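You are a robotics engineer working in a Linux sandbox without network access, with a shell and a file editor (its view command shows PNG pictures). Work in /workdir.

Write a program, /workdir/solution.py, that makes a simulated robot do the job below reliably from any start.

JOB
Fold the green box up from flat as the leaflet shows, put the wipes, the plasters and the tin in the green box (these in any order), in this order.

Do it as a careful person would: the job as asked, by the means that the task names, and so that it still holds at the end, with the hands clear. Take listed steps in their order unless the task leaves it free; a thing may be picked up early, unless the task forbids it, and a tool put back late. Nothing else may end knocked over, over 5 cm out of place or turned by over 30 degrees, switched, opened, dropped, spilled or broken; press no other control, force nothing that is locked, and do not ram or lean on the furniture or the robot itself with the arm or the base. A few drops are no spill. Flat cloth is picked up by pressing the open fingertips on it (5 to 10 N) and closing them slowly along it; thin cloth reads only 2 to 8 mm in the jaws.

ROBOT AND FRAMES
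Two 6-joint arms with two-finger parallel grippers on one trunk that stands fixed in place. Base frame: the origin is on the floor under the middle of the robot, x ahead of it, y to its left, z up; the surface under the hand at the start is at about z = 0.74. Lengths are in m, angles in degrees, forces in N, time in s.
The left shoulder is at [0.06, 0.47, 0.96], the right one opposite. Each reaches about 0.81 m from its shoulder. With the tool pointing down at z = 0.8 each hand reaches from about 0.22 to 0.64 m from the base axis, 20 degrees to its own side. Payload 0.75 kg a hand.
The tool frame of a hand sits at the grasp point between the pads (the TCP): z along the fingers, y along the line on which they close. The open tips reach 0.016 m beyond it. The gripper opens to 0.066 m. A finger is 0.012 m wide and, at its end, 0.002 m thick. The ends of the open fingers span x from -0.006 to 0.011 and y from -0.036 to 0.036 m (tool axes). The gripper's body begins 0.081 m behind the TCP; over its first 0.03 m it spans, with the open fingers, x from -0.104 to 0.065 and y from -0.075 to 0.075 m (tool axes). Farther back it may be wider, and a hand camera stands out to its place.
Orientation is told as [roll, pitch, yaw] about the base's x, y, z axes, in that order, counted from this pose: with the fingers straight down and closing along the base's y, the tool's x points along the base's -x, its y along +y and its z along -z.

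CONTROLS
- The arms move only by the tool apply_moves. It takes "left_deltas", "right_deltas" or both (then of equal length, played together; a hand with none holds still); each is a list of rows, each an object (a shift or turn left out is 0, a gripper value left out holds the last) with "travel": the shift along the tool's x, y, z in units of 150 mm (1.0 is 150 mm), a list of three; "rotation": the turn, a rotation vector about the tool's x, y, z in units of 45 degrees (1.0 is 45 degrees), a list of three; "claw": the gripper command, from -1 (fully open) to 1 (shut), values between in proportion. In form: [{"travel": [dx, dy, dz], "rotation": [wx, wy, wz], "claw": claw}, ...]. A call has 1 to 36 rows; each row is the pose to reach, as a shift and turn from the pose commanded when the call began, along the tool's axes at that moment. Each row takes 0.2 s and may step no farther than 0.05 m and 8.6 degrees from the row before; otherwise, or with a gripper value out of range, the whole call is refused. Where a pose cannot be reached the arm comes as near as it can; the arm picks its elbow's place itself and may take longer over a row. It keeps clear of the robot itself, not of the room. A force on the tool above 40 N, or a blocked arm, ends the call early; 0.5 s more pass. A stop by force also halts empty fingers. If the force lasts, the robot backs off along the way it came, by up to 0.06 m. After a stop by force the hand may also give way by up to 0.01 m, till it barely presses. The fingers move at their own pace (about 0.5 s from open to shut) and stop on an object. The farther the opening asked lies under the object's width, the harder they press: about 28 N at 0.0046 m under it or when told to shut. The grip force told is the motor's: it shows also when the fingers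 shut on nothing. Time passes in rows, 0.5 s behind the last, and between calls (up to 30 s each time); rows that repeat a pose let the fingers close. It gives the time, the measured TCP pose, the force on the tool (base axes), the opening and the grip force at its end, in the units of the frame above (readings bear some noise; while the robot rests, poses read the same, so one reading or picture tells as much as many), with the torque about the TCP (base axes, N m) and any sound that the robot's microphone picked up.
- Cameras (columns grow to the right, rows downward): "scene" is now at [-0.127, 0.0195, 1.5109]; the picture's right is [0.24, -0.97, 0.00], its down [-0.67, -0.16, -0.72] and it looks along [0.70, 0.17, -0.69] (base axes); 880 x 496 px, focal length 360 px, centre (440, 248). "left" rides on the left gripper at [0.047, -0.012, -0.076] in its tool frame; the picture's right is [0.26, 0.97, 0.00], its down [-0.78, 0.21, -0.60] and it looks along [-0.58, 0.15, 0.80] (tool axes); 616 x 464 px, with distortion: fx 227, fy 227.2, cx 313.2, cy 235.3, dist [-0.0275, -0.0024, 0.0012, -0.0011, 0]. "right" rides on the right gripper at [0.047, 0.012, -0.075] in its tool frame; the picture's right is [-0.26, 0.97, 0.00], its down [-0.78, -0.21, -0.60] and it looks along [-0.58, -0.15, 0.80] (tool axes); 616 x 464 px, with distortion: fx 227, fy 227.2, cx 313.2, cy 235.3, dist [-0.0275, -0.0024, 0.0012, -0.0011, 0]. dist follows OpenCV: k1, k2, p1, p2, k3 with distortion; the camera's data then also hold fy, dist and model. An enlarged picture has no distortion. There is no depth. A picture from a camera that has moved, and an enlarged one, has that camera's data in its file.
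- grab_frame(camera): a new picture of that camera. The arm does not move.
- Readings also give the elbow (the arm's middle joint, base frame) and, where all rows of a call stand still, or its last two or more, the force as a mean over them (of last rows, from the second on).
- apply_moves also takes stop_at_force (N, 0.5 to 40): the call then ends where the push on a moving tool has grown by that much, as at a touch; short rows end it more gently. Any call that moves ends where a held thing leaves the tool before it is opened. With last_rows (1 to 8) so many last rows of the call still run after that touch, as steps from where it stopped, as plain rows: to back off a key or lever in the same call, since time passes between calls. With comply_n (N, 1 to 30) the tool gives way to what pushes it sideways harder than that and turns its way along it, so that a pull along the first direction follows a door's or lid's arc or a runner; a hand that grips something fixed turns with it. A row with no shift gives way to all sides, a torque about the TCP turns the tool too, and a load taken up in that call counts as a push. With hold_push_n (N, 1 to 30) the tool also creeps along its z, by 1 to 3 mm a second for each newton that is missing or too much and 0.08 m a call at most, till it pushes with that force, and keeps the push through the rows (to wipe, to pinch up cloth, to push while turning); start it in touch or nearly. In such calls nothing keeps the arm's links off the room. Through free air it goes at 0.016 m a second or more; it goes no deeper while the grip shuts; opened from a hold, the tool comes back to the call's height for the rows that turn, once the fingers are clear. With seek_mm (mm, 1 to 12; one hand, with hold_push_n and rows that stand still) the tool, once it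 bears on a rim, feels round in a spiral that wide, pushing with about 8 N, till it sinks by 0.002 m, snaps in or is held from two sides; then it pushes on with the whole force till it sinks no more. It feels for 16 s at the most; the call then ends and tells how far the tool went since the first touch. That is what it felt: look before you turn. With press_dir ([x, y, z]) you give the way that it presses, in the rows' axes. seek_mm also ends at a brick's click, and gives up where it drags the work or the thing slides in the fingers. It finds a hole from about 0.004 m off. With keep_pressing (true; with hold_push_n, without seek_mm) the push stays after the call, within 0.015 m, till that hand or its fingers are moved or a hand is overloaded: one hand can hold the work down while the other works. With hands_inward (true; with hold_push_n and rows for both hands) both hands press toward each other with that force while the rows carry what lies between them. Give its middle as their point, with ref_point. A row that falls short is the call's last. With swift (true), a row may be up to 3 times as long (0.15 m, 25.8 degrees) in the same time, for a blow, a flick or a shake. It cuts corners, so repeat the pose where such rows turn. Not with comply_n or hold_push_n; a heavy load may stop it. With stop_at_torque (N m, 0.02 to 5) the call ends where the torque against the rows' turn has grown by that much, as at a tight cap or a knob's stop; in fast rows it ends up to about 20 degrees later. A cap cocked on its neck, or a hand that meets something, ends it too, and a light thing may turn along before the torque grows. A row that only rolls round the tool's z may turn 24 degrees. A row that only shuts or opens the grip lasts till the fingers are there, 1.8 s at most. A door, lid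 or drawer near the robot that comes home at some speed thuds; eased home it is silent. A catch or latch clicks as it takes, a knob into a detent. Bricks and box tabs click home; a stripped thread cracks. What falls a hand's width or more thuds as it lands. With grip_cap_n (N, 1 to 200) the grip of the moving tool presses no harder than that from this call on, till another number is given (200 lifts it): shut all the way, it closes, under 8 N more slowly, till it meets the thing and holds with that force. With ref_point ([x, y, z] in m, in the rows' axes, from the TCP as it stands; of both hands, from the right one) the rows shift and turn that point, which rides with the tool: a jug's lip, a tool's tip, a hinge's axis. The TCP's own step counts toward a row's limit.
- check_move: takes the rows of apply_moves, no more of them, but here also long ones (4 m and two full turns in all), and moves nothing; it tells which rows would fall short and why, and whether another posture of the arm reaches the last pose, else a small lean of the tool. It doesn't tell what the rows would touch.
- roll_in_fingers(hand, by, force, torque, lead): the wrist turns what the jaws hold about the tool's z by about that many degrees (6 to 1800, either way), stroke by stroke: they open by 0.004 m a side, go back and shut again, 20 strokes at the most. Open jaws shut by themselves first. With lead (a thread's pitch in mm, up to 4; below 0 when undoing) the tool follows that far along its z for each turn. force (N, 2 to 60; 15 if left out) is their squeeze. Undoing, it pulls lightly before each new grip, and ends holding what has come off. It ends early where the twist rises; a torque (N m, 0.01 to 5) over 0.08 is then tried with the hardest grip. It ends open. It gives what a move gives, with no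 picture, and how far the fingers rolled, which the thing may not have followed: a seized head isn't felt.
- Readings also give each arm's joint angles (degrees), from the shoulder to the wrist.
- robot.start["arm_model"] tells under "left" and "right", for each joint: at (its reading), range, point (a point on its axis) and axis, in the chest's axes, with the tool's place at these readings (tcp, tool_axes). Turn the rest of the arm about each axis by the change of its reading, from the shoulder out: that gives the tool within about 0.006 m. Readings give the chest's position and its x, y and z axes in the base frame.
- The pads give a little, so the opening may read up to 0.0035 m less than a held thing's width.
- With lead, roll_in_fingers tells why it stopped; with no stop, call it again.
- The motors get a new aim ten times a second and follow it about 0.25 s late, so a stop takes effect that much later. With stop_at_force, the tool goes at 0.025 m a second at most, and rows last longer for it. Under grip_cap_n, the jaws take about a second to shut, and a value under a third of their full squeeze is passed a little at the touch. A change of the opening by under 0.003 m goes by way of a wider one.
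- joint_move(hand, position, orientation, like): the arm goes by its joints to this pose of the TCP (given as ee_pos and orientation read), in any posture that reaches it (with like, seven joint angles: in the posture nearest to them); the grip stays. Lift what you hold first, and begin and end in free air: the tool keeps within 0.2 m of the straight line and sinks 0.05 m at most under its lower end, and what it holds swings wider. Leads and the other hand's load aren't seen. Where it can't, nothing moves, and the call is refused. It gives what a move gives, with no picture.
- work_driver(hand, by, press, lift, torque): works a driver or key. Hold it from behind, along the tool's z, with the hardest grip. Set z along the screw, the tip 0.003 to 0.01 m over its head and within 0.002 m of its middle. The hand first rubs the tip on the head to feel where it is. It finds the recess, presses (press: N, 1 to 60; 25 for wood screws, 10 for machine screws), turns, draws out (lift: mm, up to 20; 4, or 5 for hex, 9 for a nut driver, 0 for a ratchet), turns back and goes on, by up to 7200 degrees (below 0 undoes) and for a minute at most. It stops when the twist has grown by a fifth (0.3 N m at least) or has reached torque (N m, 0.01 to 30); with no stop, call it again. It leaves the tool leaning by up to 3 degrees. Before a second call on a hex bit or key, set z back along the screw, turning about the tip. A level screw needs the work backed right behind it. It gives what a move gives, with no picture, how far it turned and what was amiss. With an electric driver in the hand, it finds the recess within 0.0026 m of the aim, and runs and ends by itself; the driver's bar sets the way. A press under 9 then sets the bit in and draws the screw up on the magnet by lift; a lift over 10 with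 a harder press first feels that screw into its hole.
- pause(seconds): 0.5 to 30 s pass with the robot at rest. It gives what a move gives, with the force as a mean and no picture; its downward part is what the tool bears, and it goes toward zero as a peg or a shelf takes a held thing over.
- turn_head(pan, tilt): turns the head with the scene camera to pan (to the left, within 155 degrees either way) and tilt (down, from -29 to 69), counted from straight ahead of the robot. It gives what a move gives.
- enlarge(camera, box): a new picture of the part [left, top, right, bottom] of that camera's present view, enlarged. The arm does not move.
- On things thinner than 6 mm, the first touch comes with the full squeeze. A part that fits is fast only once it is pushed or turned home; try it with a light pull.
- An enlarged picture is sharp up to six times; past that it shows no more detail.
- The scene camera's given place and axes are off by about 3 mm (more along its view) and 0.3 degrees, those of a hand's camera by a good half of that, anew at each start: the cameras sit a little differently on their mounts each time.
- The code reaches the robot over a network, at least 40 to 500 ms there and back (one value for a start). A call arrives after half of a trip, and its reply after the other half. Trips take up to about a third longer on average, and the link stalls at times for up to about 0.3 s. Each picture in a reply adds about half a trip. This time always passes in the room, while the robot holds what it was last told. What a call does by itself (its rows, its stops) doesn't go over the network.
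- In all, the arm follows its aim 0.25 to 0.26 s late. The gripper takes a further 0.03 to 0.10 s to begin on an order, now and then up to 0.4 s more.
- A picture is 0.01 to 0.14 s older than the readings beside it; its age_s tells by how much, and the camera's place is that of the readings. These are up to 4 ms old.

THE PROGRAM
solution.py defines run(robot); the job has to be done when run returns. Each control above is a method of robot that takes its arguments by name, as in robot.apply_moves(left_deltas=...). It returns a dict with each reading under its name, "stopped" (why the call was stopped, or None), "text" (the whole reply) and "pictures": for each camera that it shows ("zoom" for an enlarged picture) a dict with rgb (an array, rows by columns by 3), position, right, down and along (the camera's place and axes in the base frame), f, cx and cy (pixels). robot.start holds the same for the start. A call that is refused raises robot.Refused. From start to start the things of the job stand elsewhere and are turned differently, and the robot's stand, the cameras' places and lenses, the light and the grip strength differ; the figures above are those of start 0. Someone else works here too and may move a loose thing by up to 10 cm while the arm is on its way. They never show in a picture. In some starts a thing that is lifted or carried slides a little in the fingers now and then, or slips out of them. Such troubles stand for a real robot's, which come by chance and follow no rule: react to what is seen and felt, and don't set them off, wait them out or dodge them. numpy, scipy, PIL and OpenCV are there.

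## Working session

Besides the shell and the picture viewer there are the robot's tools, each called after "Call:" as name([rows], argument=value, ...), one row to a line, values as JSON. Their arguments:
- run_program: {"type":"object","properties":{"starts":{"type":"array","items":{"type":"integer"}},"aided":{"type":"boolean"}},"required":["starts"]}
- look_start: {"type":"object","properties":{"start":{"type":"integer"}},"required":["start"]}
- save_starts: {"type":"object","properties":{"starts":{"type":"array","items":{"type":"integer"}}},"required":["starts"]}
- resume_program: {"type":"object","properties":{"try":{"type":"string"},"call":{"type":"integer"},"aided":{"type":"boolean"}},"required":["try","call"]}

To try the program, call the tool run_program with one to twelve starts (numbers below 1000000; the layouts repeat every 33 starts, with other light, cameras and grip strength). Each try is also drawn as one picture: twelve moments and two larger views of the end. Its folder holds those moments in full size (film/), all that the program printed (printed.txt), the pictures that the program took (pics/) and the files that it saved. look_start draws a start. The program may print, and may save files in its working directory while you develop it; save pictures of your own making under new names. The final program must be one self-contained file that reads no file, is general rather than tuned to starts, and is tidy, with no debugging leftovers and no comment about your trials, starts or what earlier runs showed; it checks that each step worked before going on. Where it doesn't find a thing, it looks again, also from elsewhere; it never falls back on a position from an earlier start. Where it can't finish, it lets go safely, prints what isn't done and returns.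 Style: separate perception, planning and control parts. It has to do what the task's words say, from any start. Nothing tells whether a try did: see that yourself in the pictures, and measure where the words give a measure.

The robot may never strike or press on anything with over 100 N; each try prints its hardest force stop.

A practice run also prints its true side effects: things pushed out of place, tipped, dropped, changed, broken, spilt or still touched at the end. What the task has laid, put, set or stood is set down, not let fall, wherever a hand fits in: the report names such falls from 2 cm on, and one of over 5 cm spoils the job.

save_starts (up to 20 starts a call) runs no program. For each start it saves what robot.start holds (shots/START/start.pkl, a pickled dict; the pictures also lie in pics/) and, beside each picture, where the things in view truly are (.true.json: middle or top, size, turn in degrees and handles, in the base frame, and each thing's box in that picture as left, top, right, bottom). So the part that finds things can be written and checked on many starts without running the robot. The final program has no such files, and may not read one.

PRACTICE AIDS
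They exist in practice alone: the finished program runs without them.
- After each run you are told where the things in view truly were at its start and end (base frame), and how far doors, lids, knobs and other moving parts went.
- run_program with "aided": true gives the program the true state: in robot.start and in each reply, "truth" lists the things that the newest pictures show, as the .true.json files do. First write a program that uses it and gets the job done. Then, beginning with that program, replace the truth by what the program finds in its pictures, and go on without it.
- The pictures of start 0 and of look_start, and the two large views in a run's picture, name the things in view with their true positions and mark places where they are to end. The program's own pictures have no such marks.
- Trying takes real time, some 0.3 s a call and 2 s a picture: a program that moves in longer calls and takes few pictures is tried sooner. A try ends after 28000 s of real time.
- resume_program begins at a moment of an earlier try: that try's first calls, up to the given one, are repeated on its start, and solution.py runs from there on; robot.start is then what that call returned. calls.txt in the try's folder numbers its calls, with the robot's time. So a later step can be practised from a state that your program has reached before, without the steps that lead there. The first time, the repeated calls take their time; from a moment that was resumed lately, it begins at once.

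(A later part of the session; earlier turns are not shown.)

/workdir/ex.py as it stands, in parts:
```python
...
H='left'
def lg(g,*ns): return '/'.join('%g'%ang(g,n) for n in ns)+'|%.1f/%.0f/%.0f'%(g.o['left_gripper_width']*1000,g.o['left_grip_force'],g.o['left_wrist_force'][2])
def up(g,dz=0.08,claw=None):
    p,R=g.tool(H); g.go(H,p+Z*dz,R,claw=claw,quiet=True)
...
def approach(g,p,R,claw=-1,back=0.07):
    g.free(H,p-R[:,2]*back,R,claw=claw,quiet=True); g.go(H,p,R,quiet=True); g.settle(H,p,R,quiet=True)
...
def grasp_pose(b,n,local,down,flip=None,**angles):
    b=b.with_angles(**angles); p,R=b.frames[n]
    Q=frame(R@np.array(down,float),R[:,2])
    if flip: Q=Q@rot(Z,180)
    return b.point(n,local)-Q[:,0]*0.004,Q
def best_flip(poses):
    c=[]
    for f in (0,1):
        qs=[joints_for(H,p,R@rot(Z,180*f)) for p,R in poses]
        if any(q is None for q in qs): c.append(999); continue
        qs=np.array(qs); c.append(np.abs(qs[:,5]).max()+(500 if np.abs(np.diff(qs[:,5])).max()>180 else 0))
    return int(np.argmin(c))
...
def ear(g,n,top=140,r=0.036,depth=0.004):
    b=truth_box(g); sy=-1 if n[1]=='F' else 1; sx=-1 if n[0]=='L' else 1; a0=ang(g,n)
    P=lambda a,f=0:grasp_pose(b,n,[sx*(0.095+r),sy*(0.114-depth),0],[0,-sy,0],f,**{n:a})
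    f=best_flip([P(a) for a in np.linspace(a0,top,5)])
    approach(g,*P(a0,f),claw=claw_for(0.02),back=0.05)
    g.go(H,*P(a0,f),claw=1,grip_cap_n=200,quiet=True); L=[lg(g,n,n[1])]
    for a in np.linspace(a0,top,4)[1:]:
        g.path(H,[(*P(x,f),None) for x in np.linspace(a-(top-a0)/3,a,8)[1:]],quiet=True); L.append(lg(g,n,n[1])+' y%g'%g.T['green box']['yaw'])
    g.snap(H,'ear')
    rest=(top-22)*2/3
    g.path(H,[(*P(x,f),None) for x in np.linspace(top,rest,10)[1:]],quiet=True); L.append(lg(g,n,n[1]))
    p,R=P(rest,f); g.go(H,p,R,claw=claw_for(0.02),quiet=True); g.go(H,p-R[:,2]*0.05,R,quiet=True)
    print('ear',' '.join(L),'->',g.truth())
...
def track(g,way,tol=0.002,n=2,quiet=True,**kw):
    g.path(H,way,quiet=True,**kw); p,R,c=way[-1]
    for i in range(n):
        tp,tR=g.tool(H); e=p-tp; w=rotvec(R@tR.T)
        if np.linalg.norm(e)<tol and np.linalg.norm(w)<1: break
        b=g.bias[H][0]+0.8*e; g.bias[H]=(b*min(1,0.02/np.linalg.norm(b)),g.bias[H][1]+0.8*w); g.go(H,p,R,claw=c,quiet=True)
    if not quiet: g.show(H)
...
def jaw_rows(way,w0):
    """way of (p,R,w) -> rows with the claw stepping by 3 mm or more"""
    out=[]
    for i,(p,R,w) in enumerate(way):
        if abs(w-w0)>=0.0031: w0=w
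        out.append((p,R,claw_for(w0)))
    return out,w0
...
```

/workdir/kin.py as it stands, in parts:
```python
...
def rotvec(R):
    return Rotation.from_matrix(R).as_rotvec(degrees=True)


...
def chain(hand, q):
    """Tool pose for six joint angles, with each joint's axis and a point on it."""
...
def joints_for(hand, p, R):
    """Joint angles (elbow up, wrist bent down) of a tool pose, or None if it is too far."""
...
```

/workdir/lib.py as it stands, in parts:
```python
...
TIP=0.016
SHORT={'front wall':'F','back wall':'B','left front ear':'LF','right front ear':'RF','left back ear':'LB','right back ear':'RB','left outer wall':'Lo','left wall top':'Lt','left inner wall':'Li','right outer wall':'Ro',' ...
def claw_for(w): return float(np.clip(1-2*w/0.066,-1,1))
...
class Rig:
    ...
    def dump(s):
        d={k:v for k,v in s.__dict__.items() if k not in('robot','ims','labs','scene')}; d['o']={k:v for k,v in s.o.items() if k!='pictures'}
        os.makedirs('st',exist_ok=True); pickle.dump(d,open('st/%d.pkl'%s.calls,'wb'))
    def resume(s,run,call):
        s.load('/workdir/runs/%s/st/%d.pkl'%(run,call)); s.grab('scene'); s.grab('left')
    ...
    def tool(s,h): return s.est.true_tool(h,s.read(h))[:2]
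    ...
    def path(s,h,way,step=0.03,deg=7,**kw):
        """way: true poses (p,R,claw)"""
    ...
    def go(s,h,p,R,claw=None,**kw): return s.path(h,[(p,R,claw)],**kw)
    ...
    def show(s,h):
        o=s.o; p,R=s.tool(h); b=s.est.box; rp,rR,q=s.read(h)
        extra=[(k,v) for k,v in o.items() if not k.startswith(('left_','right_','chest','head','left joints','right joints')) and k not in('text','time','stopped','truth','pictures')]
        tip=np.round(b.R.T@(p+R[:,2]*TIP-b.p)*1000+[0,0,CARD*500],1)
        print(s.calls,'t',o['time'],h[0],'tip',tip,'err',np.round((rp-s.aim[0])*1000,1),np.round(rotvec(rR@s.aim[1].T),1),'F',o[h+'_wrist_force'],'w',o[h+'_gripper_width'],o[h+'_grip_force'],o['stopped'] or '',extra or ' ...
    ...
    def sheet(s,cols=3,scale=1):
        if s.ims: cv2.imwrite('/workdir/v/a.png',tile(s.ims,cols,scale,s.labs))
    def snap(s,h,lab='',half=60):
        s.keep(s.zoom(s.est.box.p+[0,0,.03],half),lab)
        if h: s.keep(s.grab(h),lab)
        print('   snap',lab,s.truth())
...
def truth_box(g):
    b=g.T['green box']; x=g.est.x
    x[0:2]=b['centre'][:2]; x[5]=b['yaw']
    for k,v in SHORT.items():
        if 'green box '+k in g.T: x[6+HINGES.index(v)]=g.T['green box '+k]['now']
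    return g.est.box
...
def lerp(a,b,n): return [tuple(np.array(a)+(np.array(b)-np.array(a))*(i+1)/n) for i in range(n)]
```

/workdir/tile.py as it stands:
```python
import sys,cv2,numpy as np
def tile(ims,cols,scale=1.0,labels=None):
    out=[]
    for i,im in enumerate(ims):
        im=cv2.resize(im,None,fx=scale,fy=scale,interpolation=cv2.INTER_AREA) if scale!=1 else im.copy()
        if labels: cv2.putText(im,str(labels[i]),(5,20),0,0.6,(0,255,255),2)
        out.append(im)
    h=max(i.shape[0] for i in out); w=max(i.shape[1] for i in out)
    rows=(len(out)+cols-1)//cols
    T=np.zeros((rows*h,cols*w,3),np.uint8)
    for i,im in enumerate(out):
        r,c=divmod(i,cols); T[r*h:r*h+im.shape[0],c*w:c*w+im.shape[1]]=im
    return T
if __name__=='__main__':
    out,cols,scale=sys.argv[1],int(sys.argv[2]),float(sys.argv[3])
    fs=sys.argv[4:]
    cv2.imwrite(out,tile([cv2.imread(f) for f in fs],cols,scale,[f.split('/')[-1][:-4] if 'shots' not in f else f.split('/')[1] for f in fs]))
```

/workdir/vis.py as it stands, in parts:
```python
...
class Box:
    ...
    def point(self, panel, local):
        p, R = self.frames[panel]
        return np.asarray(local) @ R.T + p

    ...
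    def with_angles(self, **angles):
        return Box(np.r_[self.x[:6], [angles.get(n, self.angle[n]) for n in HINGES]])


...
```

```bash
cd /workdir; cat kin.py; cat vis.py
```

```text
import numpy as np
import cv2
from scipy.spatial.transform import Rotation

X, Y, Z = np.eye(3)
R_DOWN = np.diag([-1.0, 1.0, -1.0])
SHOULDER = {"left": np.array([0.06, 0.47, 0.96]), "right": np.array([0.06, -0.47, 0.96])}
SENSE = {"left": -1, "right": 1}
UPPER_ARM, FOREARM, HAND = np.array([0.06, 0.0, 0.3]), 0.3, 0.2
FLANGE_TO_TOOL = np.array([[0.0, 0, 1], [0, 1, 0], [-1, 0, 0]])


def unit(v):
    return np.asarray(v, float) / np.linalg.norm(v)


def turn(vec):
    """Rotation matrix of a rotation vector in degrees."""
    return cv2.Rodrigues(np.radians(np.asarray(vec, float)))[0]


def rot(axis, deg):
    return turn(unit(axis) * deg)


def rotvec(R):
    return Rotation.from_matrix(R).as_rotvec(degrees=True)


def rpy(roll, pitch, yaw):
    return rot(Z, yaw) @ rot(Y, pitch) @ rot(X, roll) @ R_DOWN


def chain(hand, q):
    """Tool pose for six joint angles, with each joint's axis and a point on it."""
    s, p = SENSE[hand], SHOULDER[hand]
    R, axes, points = np.eye(3), [], []
    links = (None, UPPER_ARM, FOREARM * X, None, None, HAND * X)
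    for axis, angle, link in zip((s * Z, Y, Y, s * X, Y, s * X), q - np.array([0, 0, 90, 0, 0, 0]), links):
        axes.append(R @ axis)
        points.append(p)
        R = R @ turn(axis * angle)
        if link is not None:
            p = p + R @ link
    return p, R @ FLANGE_TO_TOOL, np.array(axes), np.array(points)


def joints_for(hand, p, R):
    """Joint angles (elbow up, wrist bent down) of a tool pose, or None if it is too far."""
    s, upper = SENSE[hand], np.linalg.norm(UPPER_ARM)
    w = p - HAND * R[:, 2] - SHOULDER[hand]
    r, d = np.hypot(w[0], w[1]), np.linalg.norm(w)
    if not 0.05 < d < upper + FOREARM:
        return None
    yaw = np.degrees(np.arctan2(w[1], w[0]))
    rise = np.arctan2(w[2], r) + np.arccos((upper ** 2 + d * d - FOREARM ** 2) / (2 * upper * d))
    fore = np.degrees(np.arctan2(w[2] - upper * np.sin(rise), r - upper * np.cos(rise)))
    shoulder = 90 - np.degrees(np.arctan2(UPPER_ARM[0], UPPER_ARM[2]) + rise)
    W = (rot(Z, yaw) @ rot(Y, -fore)).T @ R @ FLANGE_TO_TOOL.T
    a, b, c = np.degrees([np.arctan2(W[1, 0], -W[2, 0]), np.arccos(np.clip(W[0, 0], -1, 1)), np.arctan2(W[0, 1], W[0, 2])])
    return np.array([s * yaw, shoulder, 90 - shoulder - fore, s * a, b, s * c])
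from kin import *
TABLE_Z = 0.74
CARD = 0.0028


class Picture:
    """A camera picture with its lens; place (p, R) is filled in by the estimator."""

    def __init__(self, data, source, reading=None):
        self.source, self.reading, self.rgb = source, reading, data["rgb"]
        self.told_p = np.array(data["position"], float)
        self.told_R = Rotation.from_matrix(np.array([data["right"], data["down"], data["along"]]).T).as_matrix()
        self.p, self.R = self.told_p, self.told_R
        self.f = np.array([data["f"], data.get("fy", data["f"])])
        self.c = np.array([data["cx"], data["cy"]]) - 0.5
        self.k = np.array(data.get("dist", np.zeros(5)), float)
        image = self.rgb.astype(np.float32)
        self.light = image.mean(2)
        r, g, b = cv2.split(cv2.GaussianBlur(image, (0, 0), 0.8))
        self.green = (((g - np.maximum(r, (r + b) / 2)) > 0.075 * (r + g + b + 20)) & (g > b)).astype(np.float32)

    def local(self, P):
        return (P - self.p) @ self.R

    def project(self, P):
        Q = self.local(P)
        z = np.maximum(Q[..., 2], 0.01)
        x, y, k = Q[..., 0] / z, Q[..., 1] / z, self.k
        r2 = np.minimum(x * x + y * y, 4.0)
        g = 1 + k[0] * r2 + k[1] * r2 * r2
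        return np.stack([x * g + 2 * k[2] * x * y + k[3] * (r2 + 2 * x * x),
                         y * g + k[2] * (r2 + 2 * y * y) + 2 * k[3] * x * y], -1) * self.f + self.c

    def ahead(self, P, spread=1.8):
        Q = self.local(P)
        return (Q[..., 2] > 0.015) & (np.hypot(Q[..., 0], Q[..., 1]) < spread * Q[..., 2])

    def holds(self, uv, margin=3):
        h, w = self.light.shape
        return (uv[..., 0] > margin) & (uv[..., 0] < w - 1 - margin) & (uv[..., 1] > margin) & (uv[..., 1] < h - 1 - margin)

    def on_plane(self, uv, z):
        K = np.array([[self.f[0], 0, self.c[0]], [0, self.f[1], self.c[1]], [0, 0, 1]])
        xy = cv2.undistortPointsIter(np.array(uv, float).reshape(-1, 1, 2), K, self.k, None, None, (3, 30, 1e-9))[:, 0]
        rays = np.c_[xy, np.ones(len(xy))] @ self.R.T
        return self.p + rays * ((z - self.p[2]) / rays[:, 2:])


def sample(image, uv):
    return cv2.remap(image, uv[..., 0].astype(np.float32), uv[..., 1].astype(np.float32), cv2.INTER_LINEAR)


def build_panels():
    P = {"base": dict(parent=None, poly=[(98.3, -61.5), (98.3, 61.5), (-98.3, 61.5), (-98.3, -61.5)])}
    for sy, n in ((-1, "F"), (1, "B")):
        P[n] = dict(parent="base", pivot=(0, 61.5 * sy), axis=(sy, 0, 0), poly=[(95, 61.5 * sy), (95, 119.5 * sy), (-95, 119.5 * sy), (-95, 61.5 * sy)])
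        for sx, m in ((-1, "L"), (1, "R")):
            P[m + n] = dict(parent=n, pivot=(95 * sx, 0), axis=(0, -sx, 0), poly=[(x * sx, y * sy) for x, y in [(95, 64), (149, 65), (152, 67.6), (152, 102.2), (127, 115.5), (95, 117.3)]])
    for sx, m in ((-1, "L"), (1, "R")):
        for n, par, x0, x1, y0, y1 in (("o", "base", 98.3, 156.3, 63, 63), ("t", m + "o", 156.3, 163.2, 59, 58.7), ("i", m + "t", 163.2, 219.2, 58.7, 56.3)):
            P[m + n] = dict(parent=par, pivot=(x0 * sx, 0), axis=(0, -sx, 0), poly=[(x0 * sx, -y0), (x1 * sx, -y1), (x1 * sx, y1), (x0 * sx, y0)])
    for n, p in P.items():
        poly = np.array(p["poly"]) / 1000
        if np.sum(poly[:, 0] * np.roll(poly[:, 1], -1) - poly[:, 1] * np.roll(poly[:, 0], -1)) < 0:
            poly = poly[::-1]
        pts, tan = [], []
        for a, b in zip(poly, np.roll(poly, -1, 0)):
            L = np.linalg.norm(b - a)
            k = max(1, int(L / 0.006))
            pts += [a + (b - a) * (i + 0.5) / k for i in range(k)]
            tan += [(b - a) / L] * k
        p["poly"], p["pts"], p["tan"] = (np.c_[np.array(a), np.zeros(len(a))] for a in (poly, pts, tan))
        p["line"] = [n] + (P[p["parent"]]["line"] if p["parent"] else [])
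        if p["parent"]:
            p["pivot"], p["axis"] = np.r_[p["pivot"], 0] / 1000, np.array(p["axis"], float)
    return P


PANELS = build_panels()
HINGES = [n for n in PANELS if n != "base"]
MOVES_WITH = np.array([[h in p["line"] for h in HINGES] for p in PANELS.values()], float)


class Box:
    """Pose of the blank (x, y, z, two tilts, yaw) and the angles of its creases."""

    def __init__(self, x):
        self.x = np.array(x, float)
        self.p, self.yaw = self.x[:3], self.x[5]
        self.R = turn([self.x[3], self.x[4], 0]) @ rot(Z, self.yaw)
        self.angle = dict(zip(HINGES, self.x[6:]))
        self.frames = {"base": (self.p, self.R)}
        for n in HINGES:
            d = PANELS[n]
            (p, R), H = self.frames[d["parent"]], rot(d["axis"], self.angle[n])
            self.frames[n] = (p + R @ (d["pivot"] - H @ d["pivot"]), R @ H)

    def point(self, panel, local):
        p, R = self.frames[panel]
        return np.asarray(local) @ R.T + p

    def place(self, index, local):
        p, R = (np.array([f[i] for f in self.frames.values()]) for i in (0, 1))
        return p[index] + np.einsum("nij,nj->ni", R[index], local)

    def with_angles(self, **angles):
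        return Box(np.r_[self.x[:6], [angles.get(n, self.angle[n]) for n in HINGES]])


def silhouette(box, pic):
    mask = np.zeros(pic.light.shape, np.uint8)
    for n, (p, R) in box.frames.items():
        W = box.point(n, np.r_[PANELS[n]["pts"], PANELS[n]["poly"]])
        W = np.r_[W + R[:, 2] * CARD / 2, W - R[:, 2] * CARD / 2]
        W = W[pic.ahead(W, 2.4)]
        if len(W) > 2:
            cv2.fillConvexPoly(mask, cv2.convexHull(np.round(pic.project(W) * 8).astype(np.int32)), 1, cv2.LINE_8, 3)
    return mask


def outline(box, pic):
    """Model points on the silhouette: panel index, point in the blank, pixel, outward normal."""
    mask, out = silhouette(box, pic).astype(np.float32), []
    for k, (n, (p, R)) in enumerate(box.frames.items()):
        L, T = PANELS[n]["pts"], PANELS[n]["tan"]
        P = box.point(n, L)
        uv = pic.project(P)
        t = pic.project(P + T @ R.T * 1e-3) - uv
        nr = np.c_[t[:, 1], -t[:, 0]] / (np.linalg.norm(t, axis=1, keepdims=True) + 1e-9)
        nr *= np.where(((pic.project(P + np.cross(T, Z) @ R.T * 1e-3) - uv) * nr).sum(1) < 0, -1, 1)[:, None]
        face = np.where(((pic.project(P + R[:, 2] * 1e-3) - uv) * nr).sum(1) < 0, -1, 1)
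        L = L + np.outer(face, Z) * CARD / 2
        P = box.point(n, L)
        uv = pic.project(P)
        ok = pic.ahead(P) & pic.holds(uv) & (sample(mask, uv[:, None] + nr[:, None] * np.array([[2.0], [3.5], [6]])).max(1) < 0.3)
        out.append(np.c_[np.full(len(L), k), L, uv, nr][ok])
    o = np.concatenate(out)
    return o[:, 0].astype(int), o[:, 1:4], o[:, 4:6], o[:, 6:8]


def find_edges(pic, uv, nr, reach):
    """Offset along each normal of the nearest step from green card to a lighter ground."""
    m = 5
    s = np.arange(-reach - m, reach + m + 1)
    S = uv[:, None] + nr[:, None] * s[:, None]
    G, L, inside = sample(pic.green, S), sample(pic.light, S), pic.holds(S, 0)

    def w(A, k):
        return A[:, m + k:len(s) - m + k]

    before, step, after = w(L, 0) - w(L, -2), w(L, 1) - w(L, -1), w(L, 2) - w(L, 0)
    ok = (step >= after) & (step > before) & (step > 8) & w(inside, 4) & w(inside, -4) & (w(L, 3) > 1.25 * w(L, -3))
    ok &= (np.maximum.reduce([w(G, -2), w(G, -3), w(G, -5)]) > 0.5) & (w(G, 2) + w(G, 3) + w(G, 4) < 0.5)
    cost = np.where(ok, np.abs(s[m:-m]), 1e3)
    i, j = np.arange(len(uv)), cost.argmin(1)
    a, b, c = before[i, j], step[i, j], after[i, j]
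    return s[m:-m][j] + np.clip(0.5 * (a - c) / np.minimum(a - 2 * b + c, -1e-3), -1, 1), cost[i, j] < 1e3


ARM_SPREAD = [0.5, 0.6, 0.6, 2.5, 2.5, 2.5] + [0.006] * 3 + [0.3] * 3
MOUNT_SPREAD = [0.002] * 3 + [0.25] * 3
SCENE_SPREAD = [0.003, 0.003, 0.006, 0.3, 0.3, 0.3]
SHOT_SPREAD = np.array([0.0005] * 3 + [0.12] * 3)
BOX = slice(0, 18)
ARM = {"left": slice(18, 30), "right": slice(30, 42)}
MOUNT = {"left": slice(42, 48), "right": slice(48, 54), "scene": slice(54, 60)}
RAD = np.pi / 180


class Estimator:
    """One Gaussian belief over the box, the arms' joint offsets and the cameras' mounts."""

    def __init__(self):
        spread = np.r_[np.ones(18), ARM_SPREAD, ARM_SPREAD, MOUNT_SPREAD, MOUNT_SPREAD, SCENE_SPREAD]
        self.x, self.C = np.zeros(60), np.diag(spread ** 2)

    @property
    def box(self):
        return Box(self.x[BOX])

    def reset(self, index, value, spread):
        self.x[index] = value
        self.C[index, :] = 0
        self.C[:, index] = 0
        self.C[index, index] = np.square(spread)

    def loosen(self, shift=0.0, yaw=0.0, tilt=0.0, **angles):
        spread = np.r_[shift, shift, tilt * 0.002, tilt, tilt, yaw, [angles.get(n, 0) for n in HINGES]]
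        self.C[BOX, BOX] += np.diag(spread ** 2)

    def expect(self, spread, **angles):
        for n, a in angles.items():
            self.reset(6 + HINGES.index(n), a, spread)

    def true_tool(self, hand, reading, x=None):
        """True tool pose for a reading (position, axes, joints), with the joints' axes."""
        e, (p, R, q) = (self.x if x is None else x)[ARM[hand]], reading
        p0, R0 = chain(hand, q)[:2]
        p1, R1, axes, points = chain(hand, q + e[:6])
        B, s = turn(e[9:]), SHOULDER[hand]
        return s + e[6:9] + B @ (p1 + p - p0 - s), B @ R1 @ R0.T @ R, axes, points + e[6:9]

    def as_read(self, hand, p, R):
        """The pose and joints that the arm reads when its tool is truly at (p, R), or None."""
        e, s = self.x[ARM[hand]], SHOULDER[hand]
        B = turn(e[9:]).T
        q = joints_for(hand, s + B @ (p - s - e[6:9]), B @ R)
        return None if q is None else (*chain(hand, q - e[:6])[:2], q - e[:6])

    def locate(self, pic, x=None, shot=np.zeros(6)):
        """Sets the picture's true place; returns the motions (column, turn, pivot, shift) it depends on."""
        x = self.x if x is None else x
        p, R, motions, none = pic.told_p, pic.told_R, [], np.zeros(3)
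        if pic.source != "scene":
            tp, tR, axes, points = self.true_tool(pic.source, pic.reading, x)
            D, first = tR @ pic.reading[1].T, ARM[pic.source].start
            p, R = tp + D @ (p - pic.reading[0]), D @ R
            motions += [(first + i, axes[i], points[i], none) for i in range(6)]
            motions += [(first + 6 + i, none, none, e) for i, e in enumerate((X, Y, Z))]
            motions += [(first + 9 + i, e, points[0], none) for i, e in enumerate((X, Y, Z))]
        m, first = x[MOUNT[pic.source]] + shot, MOUNT[pic.source].start
        pic.p, pic.R = p + R @ m[:3], R @ turn(m[3:])
        motions += [(first + i, none, none, R[:, i]) for i in range(3)]
        return motions + [(first + 3 + i, R[:, i], pic.p, none) for i in range(3)]

    def linearise(self, pic, x, shot, index, local, nr):
        """Projected model points and the derivatives of their offsets along the normals."""
        box, motions = Box(x[BOX]), self.locate(pic, x, shot)
        P = box.place(index, local)
        uv = pic.project(P)
        g = np.stack([((pic.project(P + e * 1e-5) - uv) * nr).sum(1) / 1e-5 for e in (X, Y, Z)], 1)
        moment, J = np.cross(P, g), np.zeros((len(P), len(x)))

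        def rate(axis, pivot):
            return (moment @ axis + g @ np.cross(pivot, axis)) * RAD

        J[:, :3] = g
        for i, axis in enumerate((X, Y, box.R[:, 2])):
            J[:, 3 + i] = rate(axis, box.p)
        for i, n in enumerate(HINGES):
            J[:, 6 + i] = MOVES_WITH[index, i] * rate(box.frames[n][1] @ PANELS[n]["axis"], box.point(n, PANELS[n]["pivot"]))
        for column, axis, pivot, shift in motions:
            J[:, column] = -rate(axis, pivot) - g @ shift
        return uv, J

    def fit(self, pics, reaches=(30, 30, 20, 12, 8, 4, 3, 3), commit=True):
        """Aligns the model's outline with the pictures; returns the matched points per picture."""
        n, k = len(self.x), len(pics)
        prior, state = np.r_[self.x, np.zeros(6 * k)], np.r_[self.x, np.zeros(6 * k)]
        C = np.diag(np.r_[np.zeros(n), np.tile(SHOT_SPREAD, k)] ** 2)
        C[:n, :n] = self.C
        info = np.linalg.inv(C)
        for reach in reaches:
            matches = []
            for i, pic in enumerate(pics):
                self.locate(pic, state[:n], state[n + 6 * i:n + 6 * i + 6])
                index, local, uv, nr = outline(Box(state[BOX]), pic)
                if len(index):
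                    d, ok = find_edges(pic, uv, nr, reach)
                    matches.append((i, index[ok], local[ok], (uv + nr * d[:, None])[ok], nr[ok]))
            for _ in range(3):
                H, b, good = info.copy(), info @ (state - prior), [0] * k
                for i, index, local, target, nr in matches:
                    own = slice(n + 6 * i, n + 6 * i + 6)
                    uv, J = self.linearise(pics[i], state[:n], state[own], index, local, nr)
                    J = np.c_[J, np.zeros((len(J), 6 * k))]
                    J[:, own] = J[:, MOUNT[pics[i].source]]
                    r, scale = ((uv - target) * nr).sum(1), max(0.8, reach / 4)
                    w = 1 / (scale ** 2 + r ** 2) / 2
                    H, b = H + J.T @ (J * w[:, None]), b + J.T @ (w * r)
                    good[i] = int((np.abs(r) < 1.5).sum())
                state = state - np.linalg.solve(H, b)
        if commit:
            self.x, self.C = state[:n], np.linalg.inv(H)[:n, :n]
        return good


def draw(pic, box, scale=1):
    im = np.ascontiguousarray(cv2.resize(pic.rgb[..., ::-1], None, fx=scale, fy=scale))
    idx, L, uv, nr = outline(box, pic)
    if len(idx):
        d, ok = find_edges(pic, uv, nr, 3)
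        for u, o in zip(uv, ok):
            cv2.circle(im, tuple(np.round((u + .5) * scale - .5).astype(int)), 1, (255, 0, 255) if o else (0, 0, 255), -1)
    return im
```

```bash
cd /workdir
cat > ex2.py <<'E'
from ex import *
def report(g,m,lab=''):
    """fingertips in the true end frame"""
    x=g.est.x[:18].copy(); t=g.T['green box']; x[0:2]=t['centre'][:2]; x[5]=t['yaw']
    for k,v in SHORT.items():
        if 'green box '+k in g.T: x[6+HINGES.index(v)]=g.T['green box '+k]['now']
    b=Box(x); sx=-1 if m=='L' else 1; u=b.R[:,0]*sx; O=b.point('base',[sx*0.0983,0,0]); p,R=g.tool(H); w=g.o['left_gripper_width']
    y=R[:,1]*np.sign(R[:,1]@u); s=''
    for nm,k in (('A',-1),('B',1)):
        q=p+R[:,2]*TIP+R[:,0]*0.004+k*y*w/2; pi,Ri=b.frames[m+'i']; l=Ri.T@(q-pi)
        s+=' %s(%.0f,%.0f r%.0f h%.1f)'%(nm,(q-O)@u*1000,(q-O)[2]*1000,l[0]*sx*1000-163.2,-l[2]*1000)
    extra=[(k,v) for k,v in g.o.items() if not k.startswith(('left_','right_','chest','head','left joints','right joints')) and k not in('text','time','stopped','truth','pictures')]
    print(g.calls,lab,s,'w%.1f g%.0f'%(w*1000,g.o['left_grip_force']),'F',g.o['left_wrist_force'],'oti',[b.angle[m+k] for k in 'oti'],'ears',[b.angle[m+k] for k in 'FB'],'FB',b.angle['F'],b.angle['B'],'c',t['centre'],t['yaw'],t['tilt'],extra or '')
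def tuck3(g,m,lean=42,r=0.029,cap=8):
    b=truth_box(g); sx=-1 if m=='L' else 1; n=m+'i'; a0=sum(b.angle[m+k] for k in 'oti')
    u=b.R[:,0]*sx; axis=np.cross(u,Z); O=b.point('base',[sx*0.0983,0,0])
    def shape(psi):
        a=[b.angle[m+k] for k in 'oti']; o=min(88,a[0]+(psi-a0)*0.55); t=min(45,(psi-o)/2)
        return b.with_angles(**{m+'o':o,m+'t':t,m+'i':psi-o-t})
    def tip(a,dz=0): return shape(a).point(n,[sx*(0.1632+r),0,dz])
    def P(a,f=0):
        R=grasp_pose(shape(min(a,90+lean)),n,[0,0,0],[-sx,0,0],f)[1]
        return tip(a)-R[:,2]*TIP-R[:,0]*0.004,R
    f=best_flip([P(a) for a in (a0,90,180)])
    approach(g,*P(a0,f),claw=claw_for(0.03),back=0.05)
    g.go(H,*P(a0,f),claw=1,grip_cap_n=cap,quiet=True); last=a0; report(g,m,'grasp')
    for a in (90,90+lean,155):
        track(g,[(*P(x,f),None) for x in np.linspace(last,a,6)[1:]]); last=a; report(g,m,a)
    Rv=rot(axis,-lean)@P(180,f)[1]
    def hold(side,x,z,roll,w):
        Q=rot(axis,roll); R=Q@Rv
        return O+u*x/1000+Z*z/1000-side*Q@u*w/2000-R[:,2]*TIP-R[:,0]*0.004,R,w/1000
    w0=[0.008]
    def seg(side,*keys,**kw):
        way=[]
        for a,c in zip(keys,keys[1:]):
            k=int(max(2,abs(c[3]-a[3])//3.2,abs(c[2]-a[2])//5,np.hypot(c[0]-a[0],c[1]-a[1])//5))
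            way+=[hold(side,*v) for v in lerp(a,c,k)]
        rows,w0[0]=jaw_rows(way,w0[0]); track(g,rows,n=1,tol=0.002,**kw); report(g,m,keys[-1])
    pt=tip(155,-CARD/2)-O; x0,z0=pt@u*1000,pt[2]*1000
    seg(1,(x0,z0,lean,13),(-29,62,lean,26))
    seg(1,(-29,62,lean,26),(-29,60,20,39),(-29,60,-15,39)); g.snap(H,'held')
    seg(1,(-29,60,-15,39),(-29,60,-15,3))
    g.snap(H,'closed')
    seg(-1,(-32,60,-15,3),(-32,58,22,3))
    seg(-1,(-32,58,22,3),(-32,58,22,26))
    seg(-1,(-32,58,22,26),(-32,58,22,49)); g.snap(H,'open')
    seg(-1,(-32,58,22,49),(-32,56,-15,49)); g.snap(H,'over')
    seg(-1,(-32,56,-15,49),(-30,42,-12,37),grip_cap_n=200)
    seg(-1,(-30,42,-12,37),(-24,32,-5,27)); g.snap(H,'down')
    seg(-1,(-24,32,-5,27),(-16,26,0,18)); g.snap(H,'down')
    p,R,_=hold(-1,-8.5,26,0,10); g.go(H,p,R,claw=1,quiet=True); report(g,m,'shut'); g.snap(H,'shut')
    for dz in (0.003,0.006,0.009): g.go(H,p-Z*dz,R,quiet=True); report(g,m,dz)
    g.go(H,p,R,claw=claw_for(0.03),quiet=True); report(g,m,'open'); up(g); g.snap(H,'end')
E
cat > solution.py <<'E'
import os,sys
sys.path.insert(0,"/workdir")
from ex2 import *
def run(robot):
    g=Rig(robot); g.resume('020_start9',260)
    try:
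        tuck3(g,'R')
    finally: g.dump(); g.sheet(4,0.6)
E
```

```text
(no output)
```

Call:
resume_program(try="020_start9", call=260, aided=true)

```text
start 9: the program ran to its end; ended at 487 s after 57 calls; force stops 10, the hardest at 61 N; side effects: gift is still touched; gift right side is still touched; gift right inner is still touched; picture: runs/024_start9/film.png
truly, at the start (base frame, m): green box middle [0.352, 0.179, 0.741], turned -60.0 degrees; wipes middle [0.447, -0.154, 0.762], turned -46.0 degrees; green box inside top [0.356, 0.181, 0.743], turned -60.0 degrees; plasters middle [0.501, -0.095, 0.759], turned -42.0 degrees; tin middle [0.555, -0.036, 0.761], turned -42.0 degrees; green box front wall middle [0.273, 0.134, 0.741], turned to 0.0 degrees (shut 90.0, open 0.0); green box right front ear middle [0.335, 0.028, 0.741], turned to 0.0 degrees (shut 90.0, open 0.0); green box left outer wall middle [0.289, 0.289, 0.741], turned to 0.0 degrees (shut 90.0, open 0.0); green box left front ear middle [0.214, 0.24, 0.741], turned to 0.0 degrees (shut 90.0, open 0.0); green box right inner wall middle [0.447, 0.012, 0.741], turned to 0.0 degrees (shut 90.0, open 0.0); green box back wall middle [0.431, 0.224, 0.741], turned to 0.0 degrees (shut 90.0, open 0.0); small bamboo board middle [0.504, -0.091, 0.743], turned -42.0 degrees; green box left wall top middle [0.273, 0.317, 0.741], turned to 0.0 degrees (shut 90.0, open 0.0); green box right wall top middle [0.431, 0.04, 0.741], turned to 0.0 degrees (shut 90.0, open 0.0); green box right outer wall middle [0.415, 0.068, 0.741], turned to 0.0 degrees (shut 90.0, open 0.0); green box left back ear middle [0.369, 0.329, 0.741], turned to 0.0 degrees (shut 90.0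, open 0.0)
truly, at the end (base frame, m): green box middle [0.378, 0.28, 0.789], turned -117.0 degrees; wipes middle [0.447, -0.154, 0.762], turned -46.0 degrees; green box inside top [0.382, 0.279, 0.79], turned -117.0 degrees; plasters middle [0.501, -0.095, 0.759], turned -42.0 degrees; tin middle [0.555, -0.036, 0.761], turned -42.0 degrees; green box right outer wall middle [0.341, 0.196, 0.834], turned to 89.1 degrees (shut 90.0, open 0.0); green box right inner wall middle [0.351, 0.212, 0.84], turned to 109.6 degrees (shut 90.0, open 0.0); green box right front ear middle [0.31, 0.218, 0.843], turned to 89.4 degrees (shut 90.0, open 0.0); green box right wall top middle [0.35, 0.199, 0.864], turned to 42.2 degrees (shut 90.0, open 0.0); green box front wall middle [0.328, 0.314, 0.829], turned to 80.7 degrees (shut 90.0, open 0.0); green box back wall middle [0.442, 0.251, 0.804], turned to 80.6 degrees (shut 90.0, open 0.0); green box left front ear middle [0.397, 0.39, 0.809], turned to 76.6 degrees (shut 90.0, open 0.0); green box left back ear middle [0.467, 0.353, 0.794], turned to 73.6 degrees (shut 90.0, open 0.0); green box left outer wall middle [0.436, 0.392, 0.767], turned to 0.3 degrees (shut 90.0, open 0.0); green box left wall top middle [0.45, 0.42, 0.762], turned to 0.5 degrees (shut 90.0, open 0.0); green box left inner wall middle [0.465, 0.448, 0.757], turned to 0.3 degrees (shut 90.0, open 0.0)
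truly, parts that move: green box front wall turns from 90 (shut) to 0 (open) degrees: 0 at the start, 0 to 80.7 on the way, 80.7 at the end; green box right front ear turns from 90 (shut) to 0 (open) degrees: 0 at the start, 0 to 102.3 on the way, 89.4 at the end; green box left outer wall turns from 90 (shut) to 0 (open) degrees: 0 at the start, -0.4 to 1 on the way, 0.3 at the end; green box left front ear turns from 90 (shut) to 0 (open) degrees: 0 at the start, 0 to 77.4 on the way, 76.6 at the end; green box right inner wall turns from 90 (shut) to 0 (open) degrees: 0 at the start, -0.3 to 115 on the way, 109.6 at the end; green box back wall turns from 90 (shut) to 0 (open) degrees: 0 at the start, 0 to 80.6 on the way, 80.6 at the end; green box left wall top turns from 90 (shut) to 0 (open) degrees: 0 at the start, -0.1 to 0.6 on the way, 0.5 at the end; green box right wall top turns from 90 (shut) to 0 (open) degrees: 0 at the start, -0.4 to 58.7 on the way, 42.2 at the end
gs are from after the stop); the commanded pose is now the measured one')]
312 t 481.8 l tip [94.2 17.1 52.7] err [12.6 -5.4 31.8] [-5.9  2.6  0.4] F [-0.2, -0.2, 6.2] w 0.014 30.1 stopped in row 2 (left hand): the force on the tool passed its limit at 61 N (the readings are from after the stop); the commanded pose is now the measured one [('stops so far', '9, the hardest at 61 N'), ('stopped in row 2 (left hand)', 'the force on the tool passed its limit at 61 N (the readings are from after the stop); the commanded pose is now the measured one')] | [0.41, 0.267, 0.741] -125.0 t0 F=79.2 B=79.2 LF=77.1 RF=89.4 LB=74.1 RB=89.4 Ro=89.4 Rt=36.2 Ri=113.7
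312 0.006  A(-12,50 r16 h0.7) B(2,52 r7 h-10.4) w14.0 g30 F [-0.2, -0.2, 6.2] oti [np.float64(89.4), np.float64(36.2), np.float64(113.7)] ears [np.float64(89.4), np.float64(89.4)] FB 79.2 79.2 c [0.41, 0.267, 0.741] -125.0 0 [('stops so far', '9, the hardest at 61 N'), ('stopped in row 2 (left hand)', 'the force on the tool passed its limit at 61 N (the readings are from after the stop); the commanded pose is now the measured one')]
313 t 483.1 l tip [95.  19.3 52.4] err [14.1 -7.  34.6] [-6.6  2.4  0.6] F [-0.4, 0.8, 1.0] w 0.0137 28.6 stopped in row 2 (left hand): the force on the tool passed its limit at 58 N (the readings are from after the stop); the commanded pose is now the measured one [('stops so far', '10, the hardest at 61 N'), ('stopped in row 2 (left hand)', 'the force on the tool passed its limit at 58 N (the readings are from after the stop); the commanded pose is now the measured one')] | [0.41, 0.266, 0.742] -124.0 t0 F=79.6 B=79.6 LF=77.1 RF=89.4 LB=74.1 RB=89.4 Ro=89.4 Rt=37.9 Ri=114.3
313 0.009  A(-12,50 r16 h1.0) B(2,52 r8 h-10.2) w13.7 g29 F [-0.4, 0.8, 1.0] oti [np.float64(89.4), np.float64(37.9), np.float64(114.3)] ears [np.float64(89.4), np.float64(89.4)] FB 79.6 79.6 c [0.41, 0.266, 0.742] -124.0 0 [('stops so far', '10, the hardest at 61 N'), ('stopped in row 2 (left hand)', 'the force on the tool passed its limit at 58 N (the readings are from after the stop); the commanded pose is now the measured one')]
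314 open  A(-27,10 r58 h-2.7) B(3,13 r42 h-28.0) w29.8 g5 F [0.2, 0.1, 0.4] oti [np.float64(89.5), np.float64(39.9), np.float64(114.7)] ears [np.float64(89.5), np.float64(89.5)] FB 80.4 80.4 c [0.396, 0.271, 0.75] -121.0 2 [('stops so far', '10, the hardest at 61 N')]
   snap end | [0.38, 0.283, 0.793] -118.0 t13 F=80.7 B=80.6 LF=76.6 RF=89.5 LB=73.6 RB=89.5 Ro=89.5 Rt=42.4 Ri=113.9
```

```bash
cd /workdir; grep -v -e stopped -e snap runs/024_start9/printed.txt | sed 's/np.float64//g' | cut -c1-220; grep -n stopped runs/024_start9/printed.txt | cut -c1-130 | head -8
```

```text
268 grasp  A(65,68 r29 h-1.3) B(67,66 r29 h1.0) w2.3 g10 F [0.7, -0.8, -0.8] oti [(45.1), (0.4), (0.6)] ears [(74.2), (75.2)] FB 75.9 74.6 c [0.399, 0.275, 0.742] -124.0 0 
271 90  A(17,92 r29 h-1.1) B(19,92 r29 h1.2) w2.3 g10 F [0.8, -1.8, 1.1] oti [(73.6), (7.7), (7.8)] ears [(84.2), (84.0)] FB 74.9 74.2 c [0.397, 0.27, 0.742] -125.0 0 
273 132  A(-23,87 r30 h-0.2) B(-21,89 r30 h2.1) w2.3 g10 F [-3.4, 1.8, 0.7] oti [(91.2), (20.6), (18.0)] ears [(93.2), (93.3)] FB 74.9 74.2 c [0.397, 0.273, 0.742] -124.0 1 
276 155  A(-34,76 r30 h-5.0) B(-30,80 r29 h0.8) w5.9 g11 F [-3.3, 1.8, 12.8] oti [(92.0), (37.9), (15.4)] ears [(97.1), (97.4)] FB 74.9 74.2 c [0.399, 0.272, 0.741] -125.0 0 
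277 (-29, 62, 42, 26)  A(-52,43 r44 h-15.9) B(-32,61 r23 h1.0) w27.2 g2 F [-1.1, 0.5, 7.1] oti [(92.8), (55.1), (35.6)] ears [(102.3), (102.8)] FB 75.7 75.3 c [0.399, 0.272, 0.741] -125.0 0 
279 (-29, 60, -15, 39)  A(-73,65 r65 h23.6) B(-35,55 r33 h2.4) w38.7 g0 F [0.1, 1.2, 1.9] oti [(88.4), (49.5), (59.9)] ears [(91.6), (91.7)] FB 76.0 75.8 c [0.4, 0.271, 0.741] -125.0 0 
283 (-29, 60, -15, 3)  A(-37,60 r42 h2.2) B(-35,59 r41 h1.6) w1.7 g0 F [0.4, 0.2, 3.0] oti [(80.4), (48.6), (57.7)] ears [(86.6), (86.6)] FB 76.0 75.8 c [0.402, 0.269, 0.741] -125.0 0 
287 (-32, 58, 22, 3)  A(-37,59 r44 h1.5) B(-35,60 r42 h2.0) w1.8 g0 F [-0.6, 0.7, 2.7] oti [(79.5), (46.3), (60.9)] ears [(86.4), (86.4)] FB 76.1 76.0 c [0.4, 0.266, 0.742] -125.0 0 
289 (-32, 58, 22, 26)  A(-42,54 r45 h1.1) B(-18,64 r19 h5.7) w25.7 g0 F [2.5, -0.5, 1.1] oti [(83.2), (48.1), (60.8)] ears [(87.5), (87.5)] FB 76.1 76.1 c [0.397, 0.264, 0.741] -125.0 0 
291 (-32, 58, 22, 49)  A(-45,57 r48 h1.4) B(0,75 r0 h12.5) w48.6 g0 F [1.2, -1.1, -0.2] oti [(82.8), (48.4), (57.6)] ears [(87.4), (87.4)] FB 76.2 76.2 c [0.395, 0.261, 0.741] -125.0 0 
295 (-32, 56, -15, 49)  A(-21,68 r48 h0.9) B(26,55 r-1 h-0.8) w49.0 g1 F [-10.5, 0.1, 26.5] oti [(60.3), (58.6), (48.5)] ears [(80.0), (80.0)] FB 76.3 76.3 c [0.405, 0.271, 0.743] -126.0 1 
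314 open  A(-27,10 r58 h-2.7) B(3,13 r42 h-28.0) w29.8 g5 F [0.2, 0.1, 0.4] oti [(89.5), (39.9), (114.7)] ears [(89.5), (89.5)] FB 80.4 80.4 c [0.396, 0.271, 0.75] -121.0 2 [('stops so far', '10, the hardest at 61 N')]
16:298 t 468.6 l tip [105.    6.8  63.3] err [ -9.5 -17.   23.4] [ 0.8 -2.1 -1.7] F [-1.1, 0.8, 3.1] w 0.0373 0.5 stopped in row 3
17:299 t 469.9 l tip [97.9 10.  59.9] err [ -2.2 -12.7  20.3] [-0.5 -1.1 -1. ] F [-0.8, 0.2, 2.8] w 0.0421 0.6 stopped in row 2 (l
18:299 (-30, 42, -12, 37)  A(-22,63 r36 h0.9) B(19,54 r-5 h-7.3) w42.1 g1 F [-0.8, 0.2, 2.8] oti [np.float64(72.3), np.float64(47.
19:300 t 471.2 l tip [97.6 11.3 59.9] err [ -1.7 -13.1  27. ] [ 3.4 -3.8 -1.1] F [0.4, 0.5, 3.3] w 0.0359 0.5 stopped in row 3 (le
20:301 t 472.5 l tip [92.  15.2 59.4] err [ 6.5 -9.5 27.3] [-1.2 -0.6 -0.6] F [-1.7, 3.0, 7.7] w 0.0278 2.0 stopped in row 2 (left
21:301 (-24, 32, -5, 27)  A(-21,59 r24 h0.7) B(7,57 r-2 h-7.6) w27.8 g2 F [-1.7, 3.0, 7.7] oti [np.float64(84.0), np.float64(36.3)
23:304 t 474.6 l tip [91.6 17.  59.2] err [ 9.5 -7.7 31.8] [ 0.2 -2.  -0.6] F [-0.8, -0.3, 0.7] w 0.039 0.1 stopped in row 3 (left
24:305 t 475.9 l tip [93.2 16.1 53. ] err [ 9.7 -7.4 26. ] [-3.8  1.4 -0.1] F [-0.2, -0.6, -0.3] w 0.0191 4.4 stopped in row 2 (le
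```

View /workdir/v/a.png

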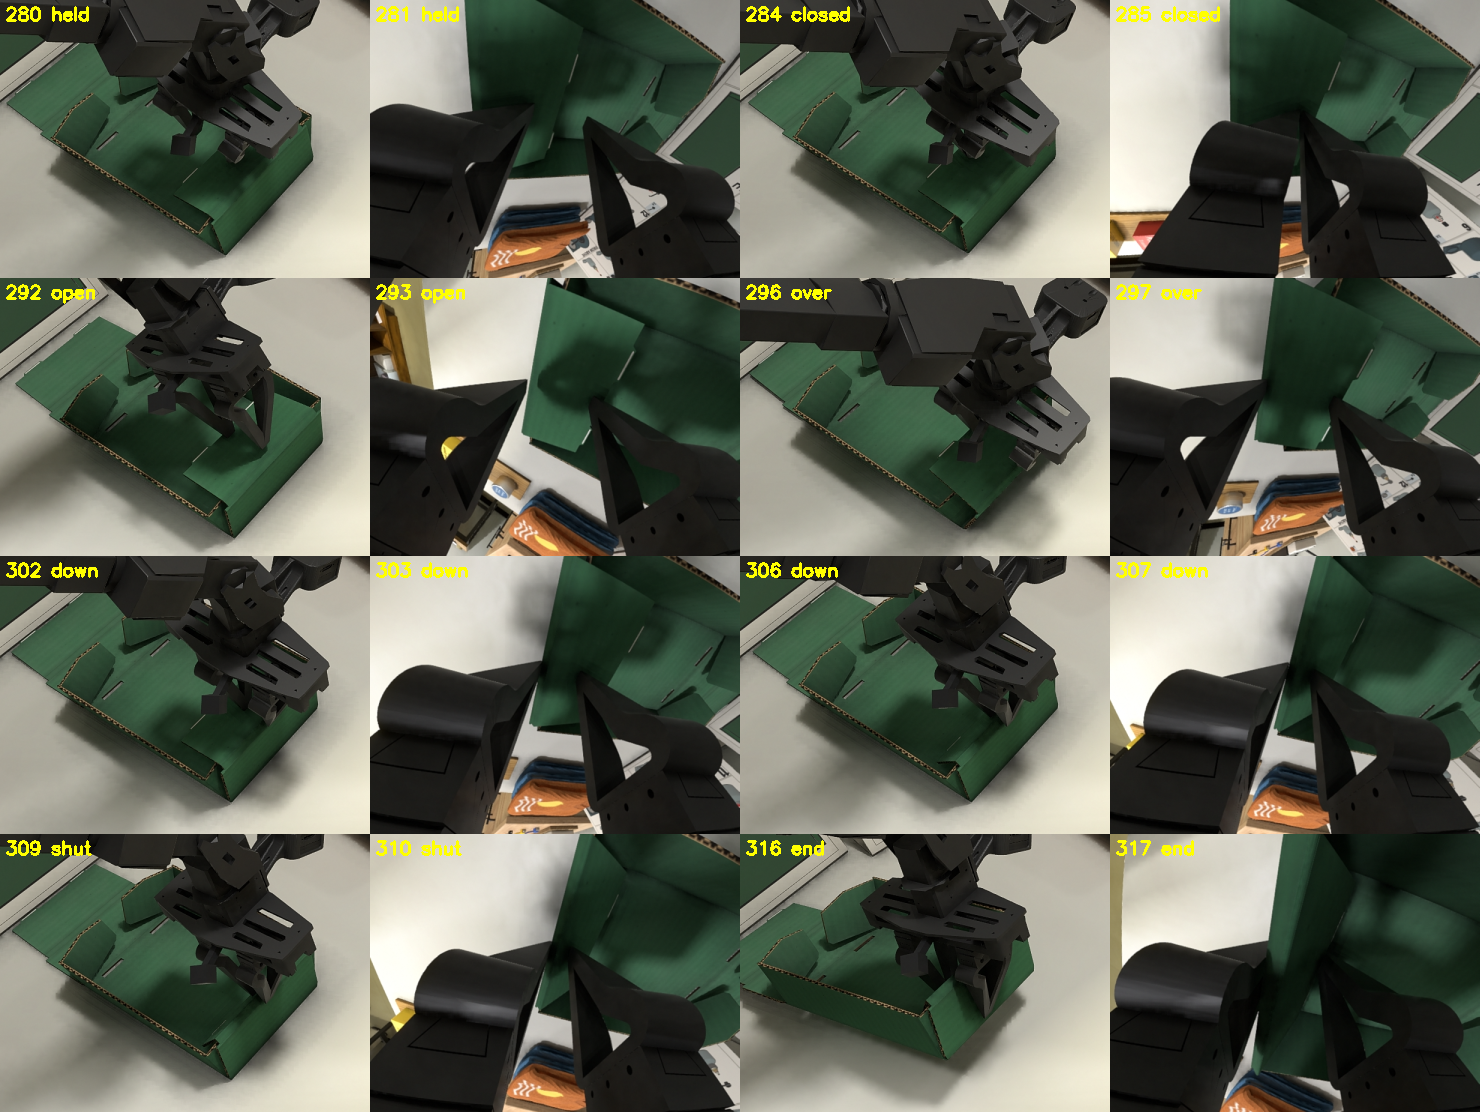

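```bash
cd /workdir
cat > solution.py <<'E'
import os,sys,pickle
sys.path.insert(0,"/workdir")
from lib import *
def run(robot):
    rng=np.random.default_rng(int(abs(robot.start['left_ee_pos'][0])*1e4)); o=robot.start; log={'left':[],'right':[]}
    rd=lambda h:(np.array(o[h+'_ee_pos']),rpy(*o[h+'_orientation']))
    cmd={h:rd(h) for h in log}; q={h:joints_for(h,*cmd[h]) for h in log}
    def ok(h,v):
        p,R=chain(h,v)[:2]; s=1 if h=='left' else -1
        return p[0]>0.28 and 0.25<s*p[1]<0.6 and 0.90<p[2]<1.05 and R[2,2]<-0.55 and 20<v[4]<120 and abs(v[5])<150 and abs(v[3])<80 and v[1]<65
    for k in range(70):
        new={}
        for h in log:
            for _ in range(5000):
                amp=np.exp(rng.uniform(np.log(0.3),np.log(25),6)) if k%3 else np.full(6,25.)
                v=q[h]+amp*rng.uniform(-1,1,6)*(3 if k==0 else 1)
                if ok(h,v): break
            new[h]=v
        for n in range(1,100):
            P={h:[cmd[h]]+[chain(h,q[h]+(new[h]-q[h])*(i+1)/n)[:2] for i in range(n)] for h in log}
            if all(np.linalg.norm(u[0]-v[0])<0.03 and np.linalg.norm(rotvec(u[1].T@v[1]))<7 for h in log for u,v in zip(P[h],P[h][1:])): break
        kw={h+'_deltas':[{'travel':list(cmd[h][1].T@(p-cmd[h][0])/0.15),'rotation':list(rotvec(cmd[h][1].T@R)/45)} for p,R in P[h][1:]] for h in log}
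        o=robot.apply_moves(**kw)
        if o['stopped'] or any('reach' in x for x in o): print(k,o['text'][-400:]); break
        for h in log:
            cmd[h]=P[h][-1]; q[h]=new[h]; log[h].append(np.r_[q[h],joints_for(h,*rd(h)),np.delete(o[h+'_joint angles'],2),o[h+'_wrist_force'],n,0])
        if k%10==9:
            o=robot.pause(seconds=2)
            for h in log: log[h].append(np.r_[q[h],joints_for(h,*rd(h)),np.delete(o[h+'_joint angles'],2),o[h+'_wrist_force'],0,1])
    pickle.dump(log,open('ident.pkl','wb')); print(o['time'])
E
```

```text
(no output)
```

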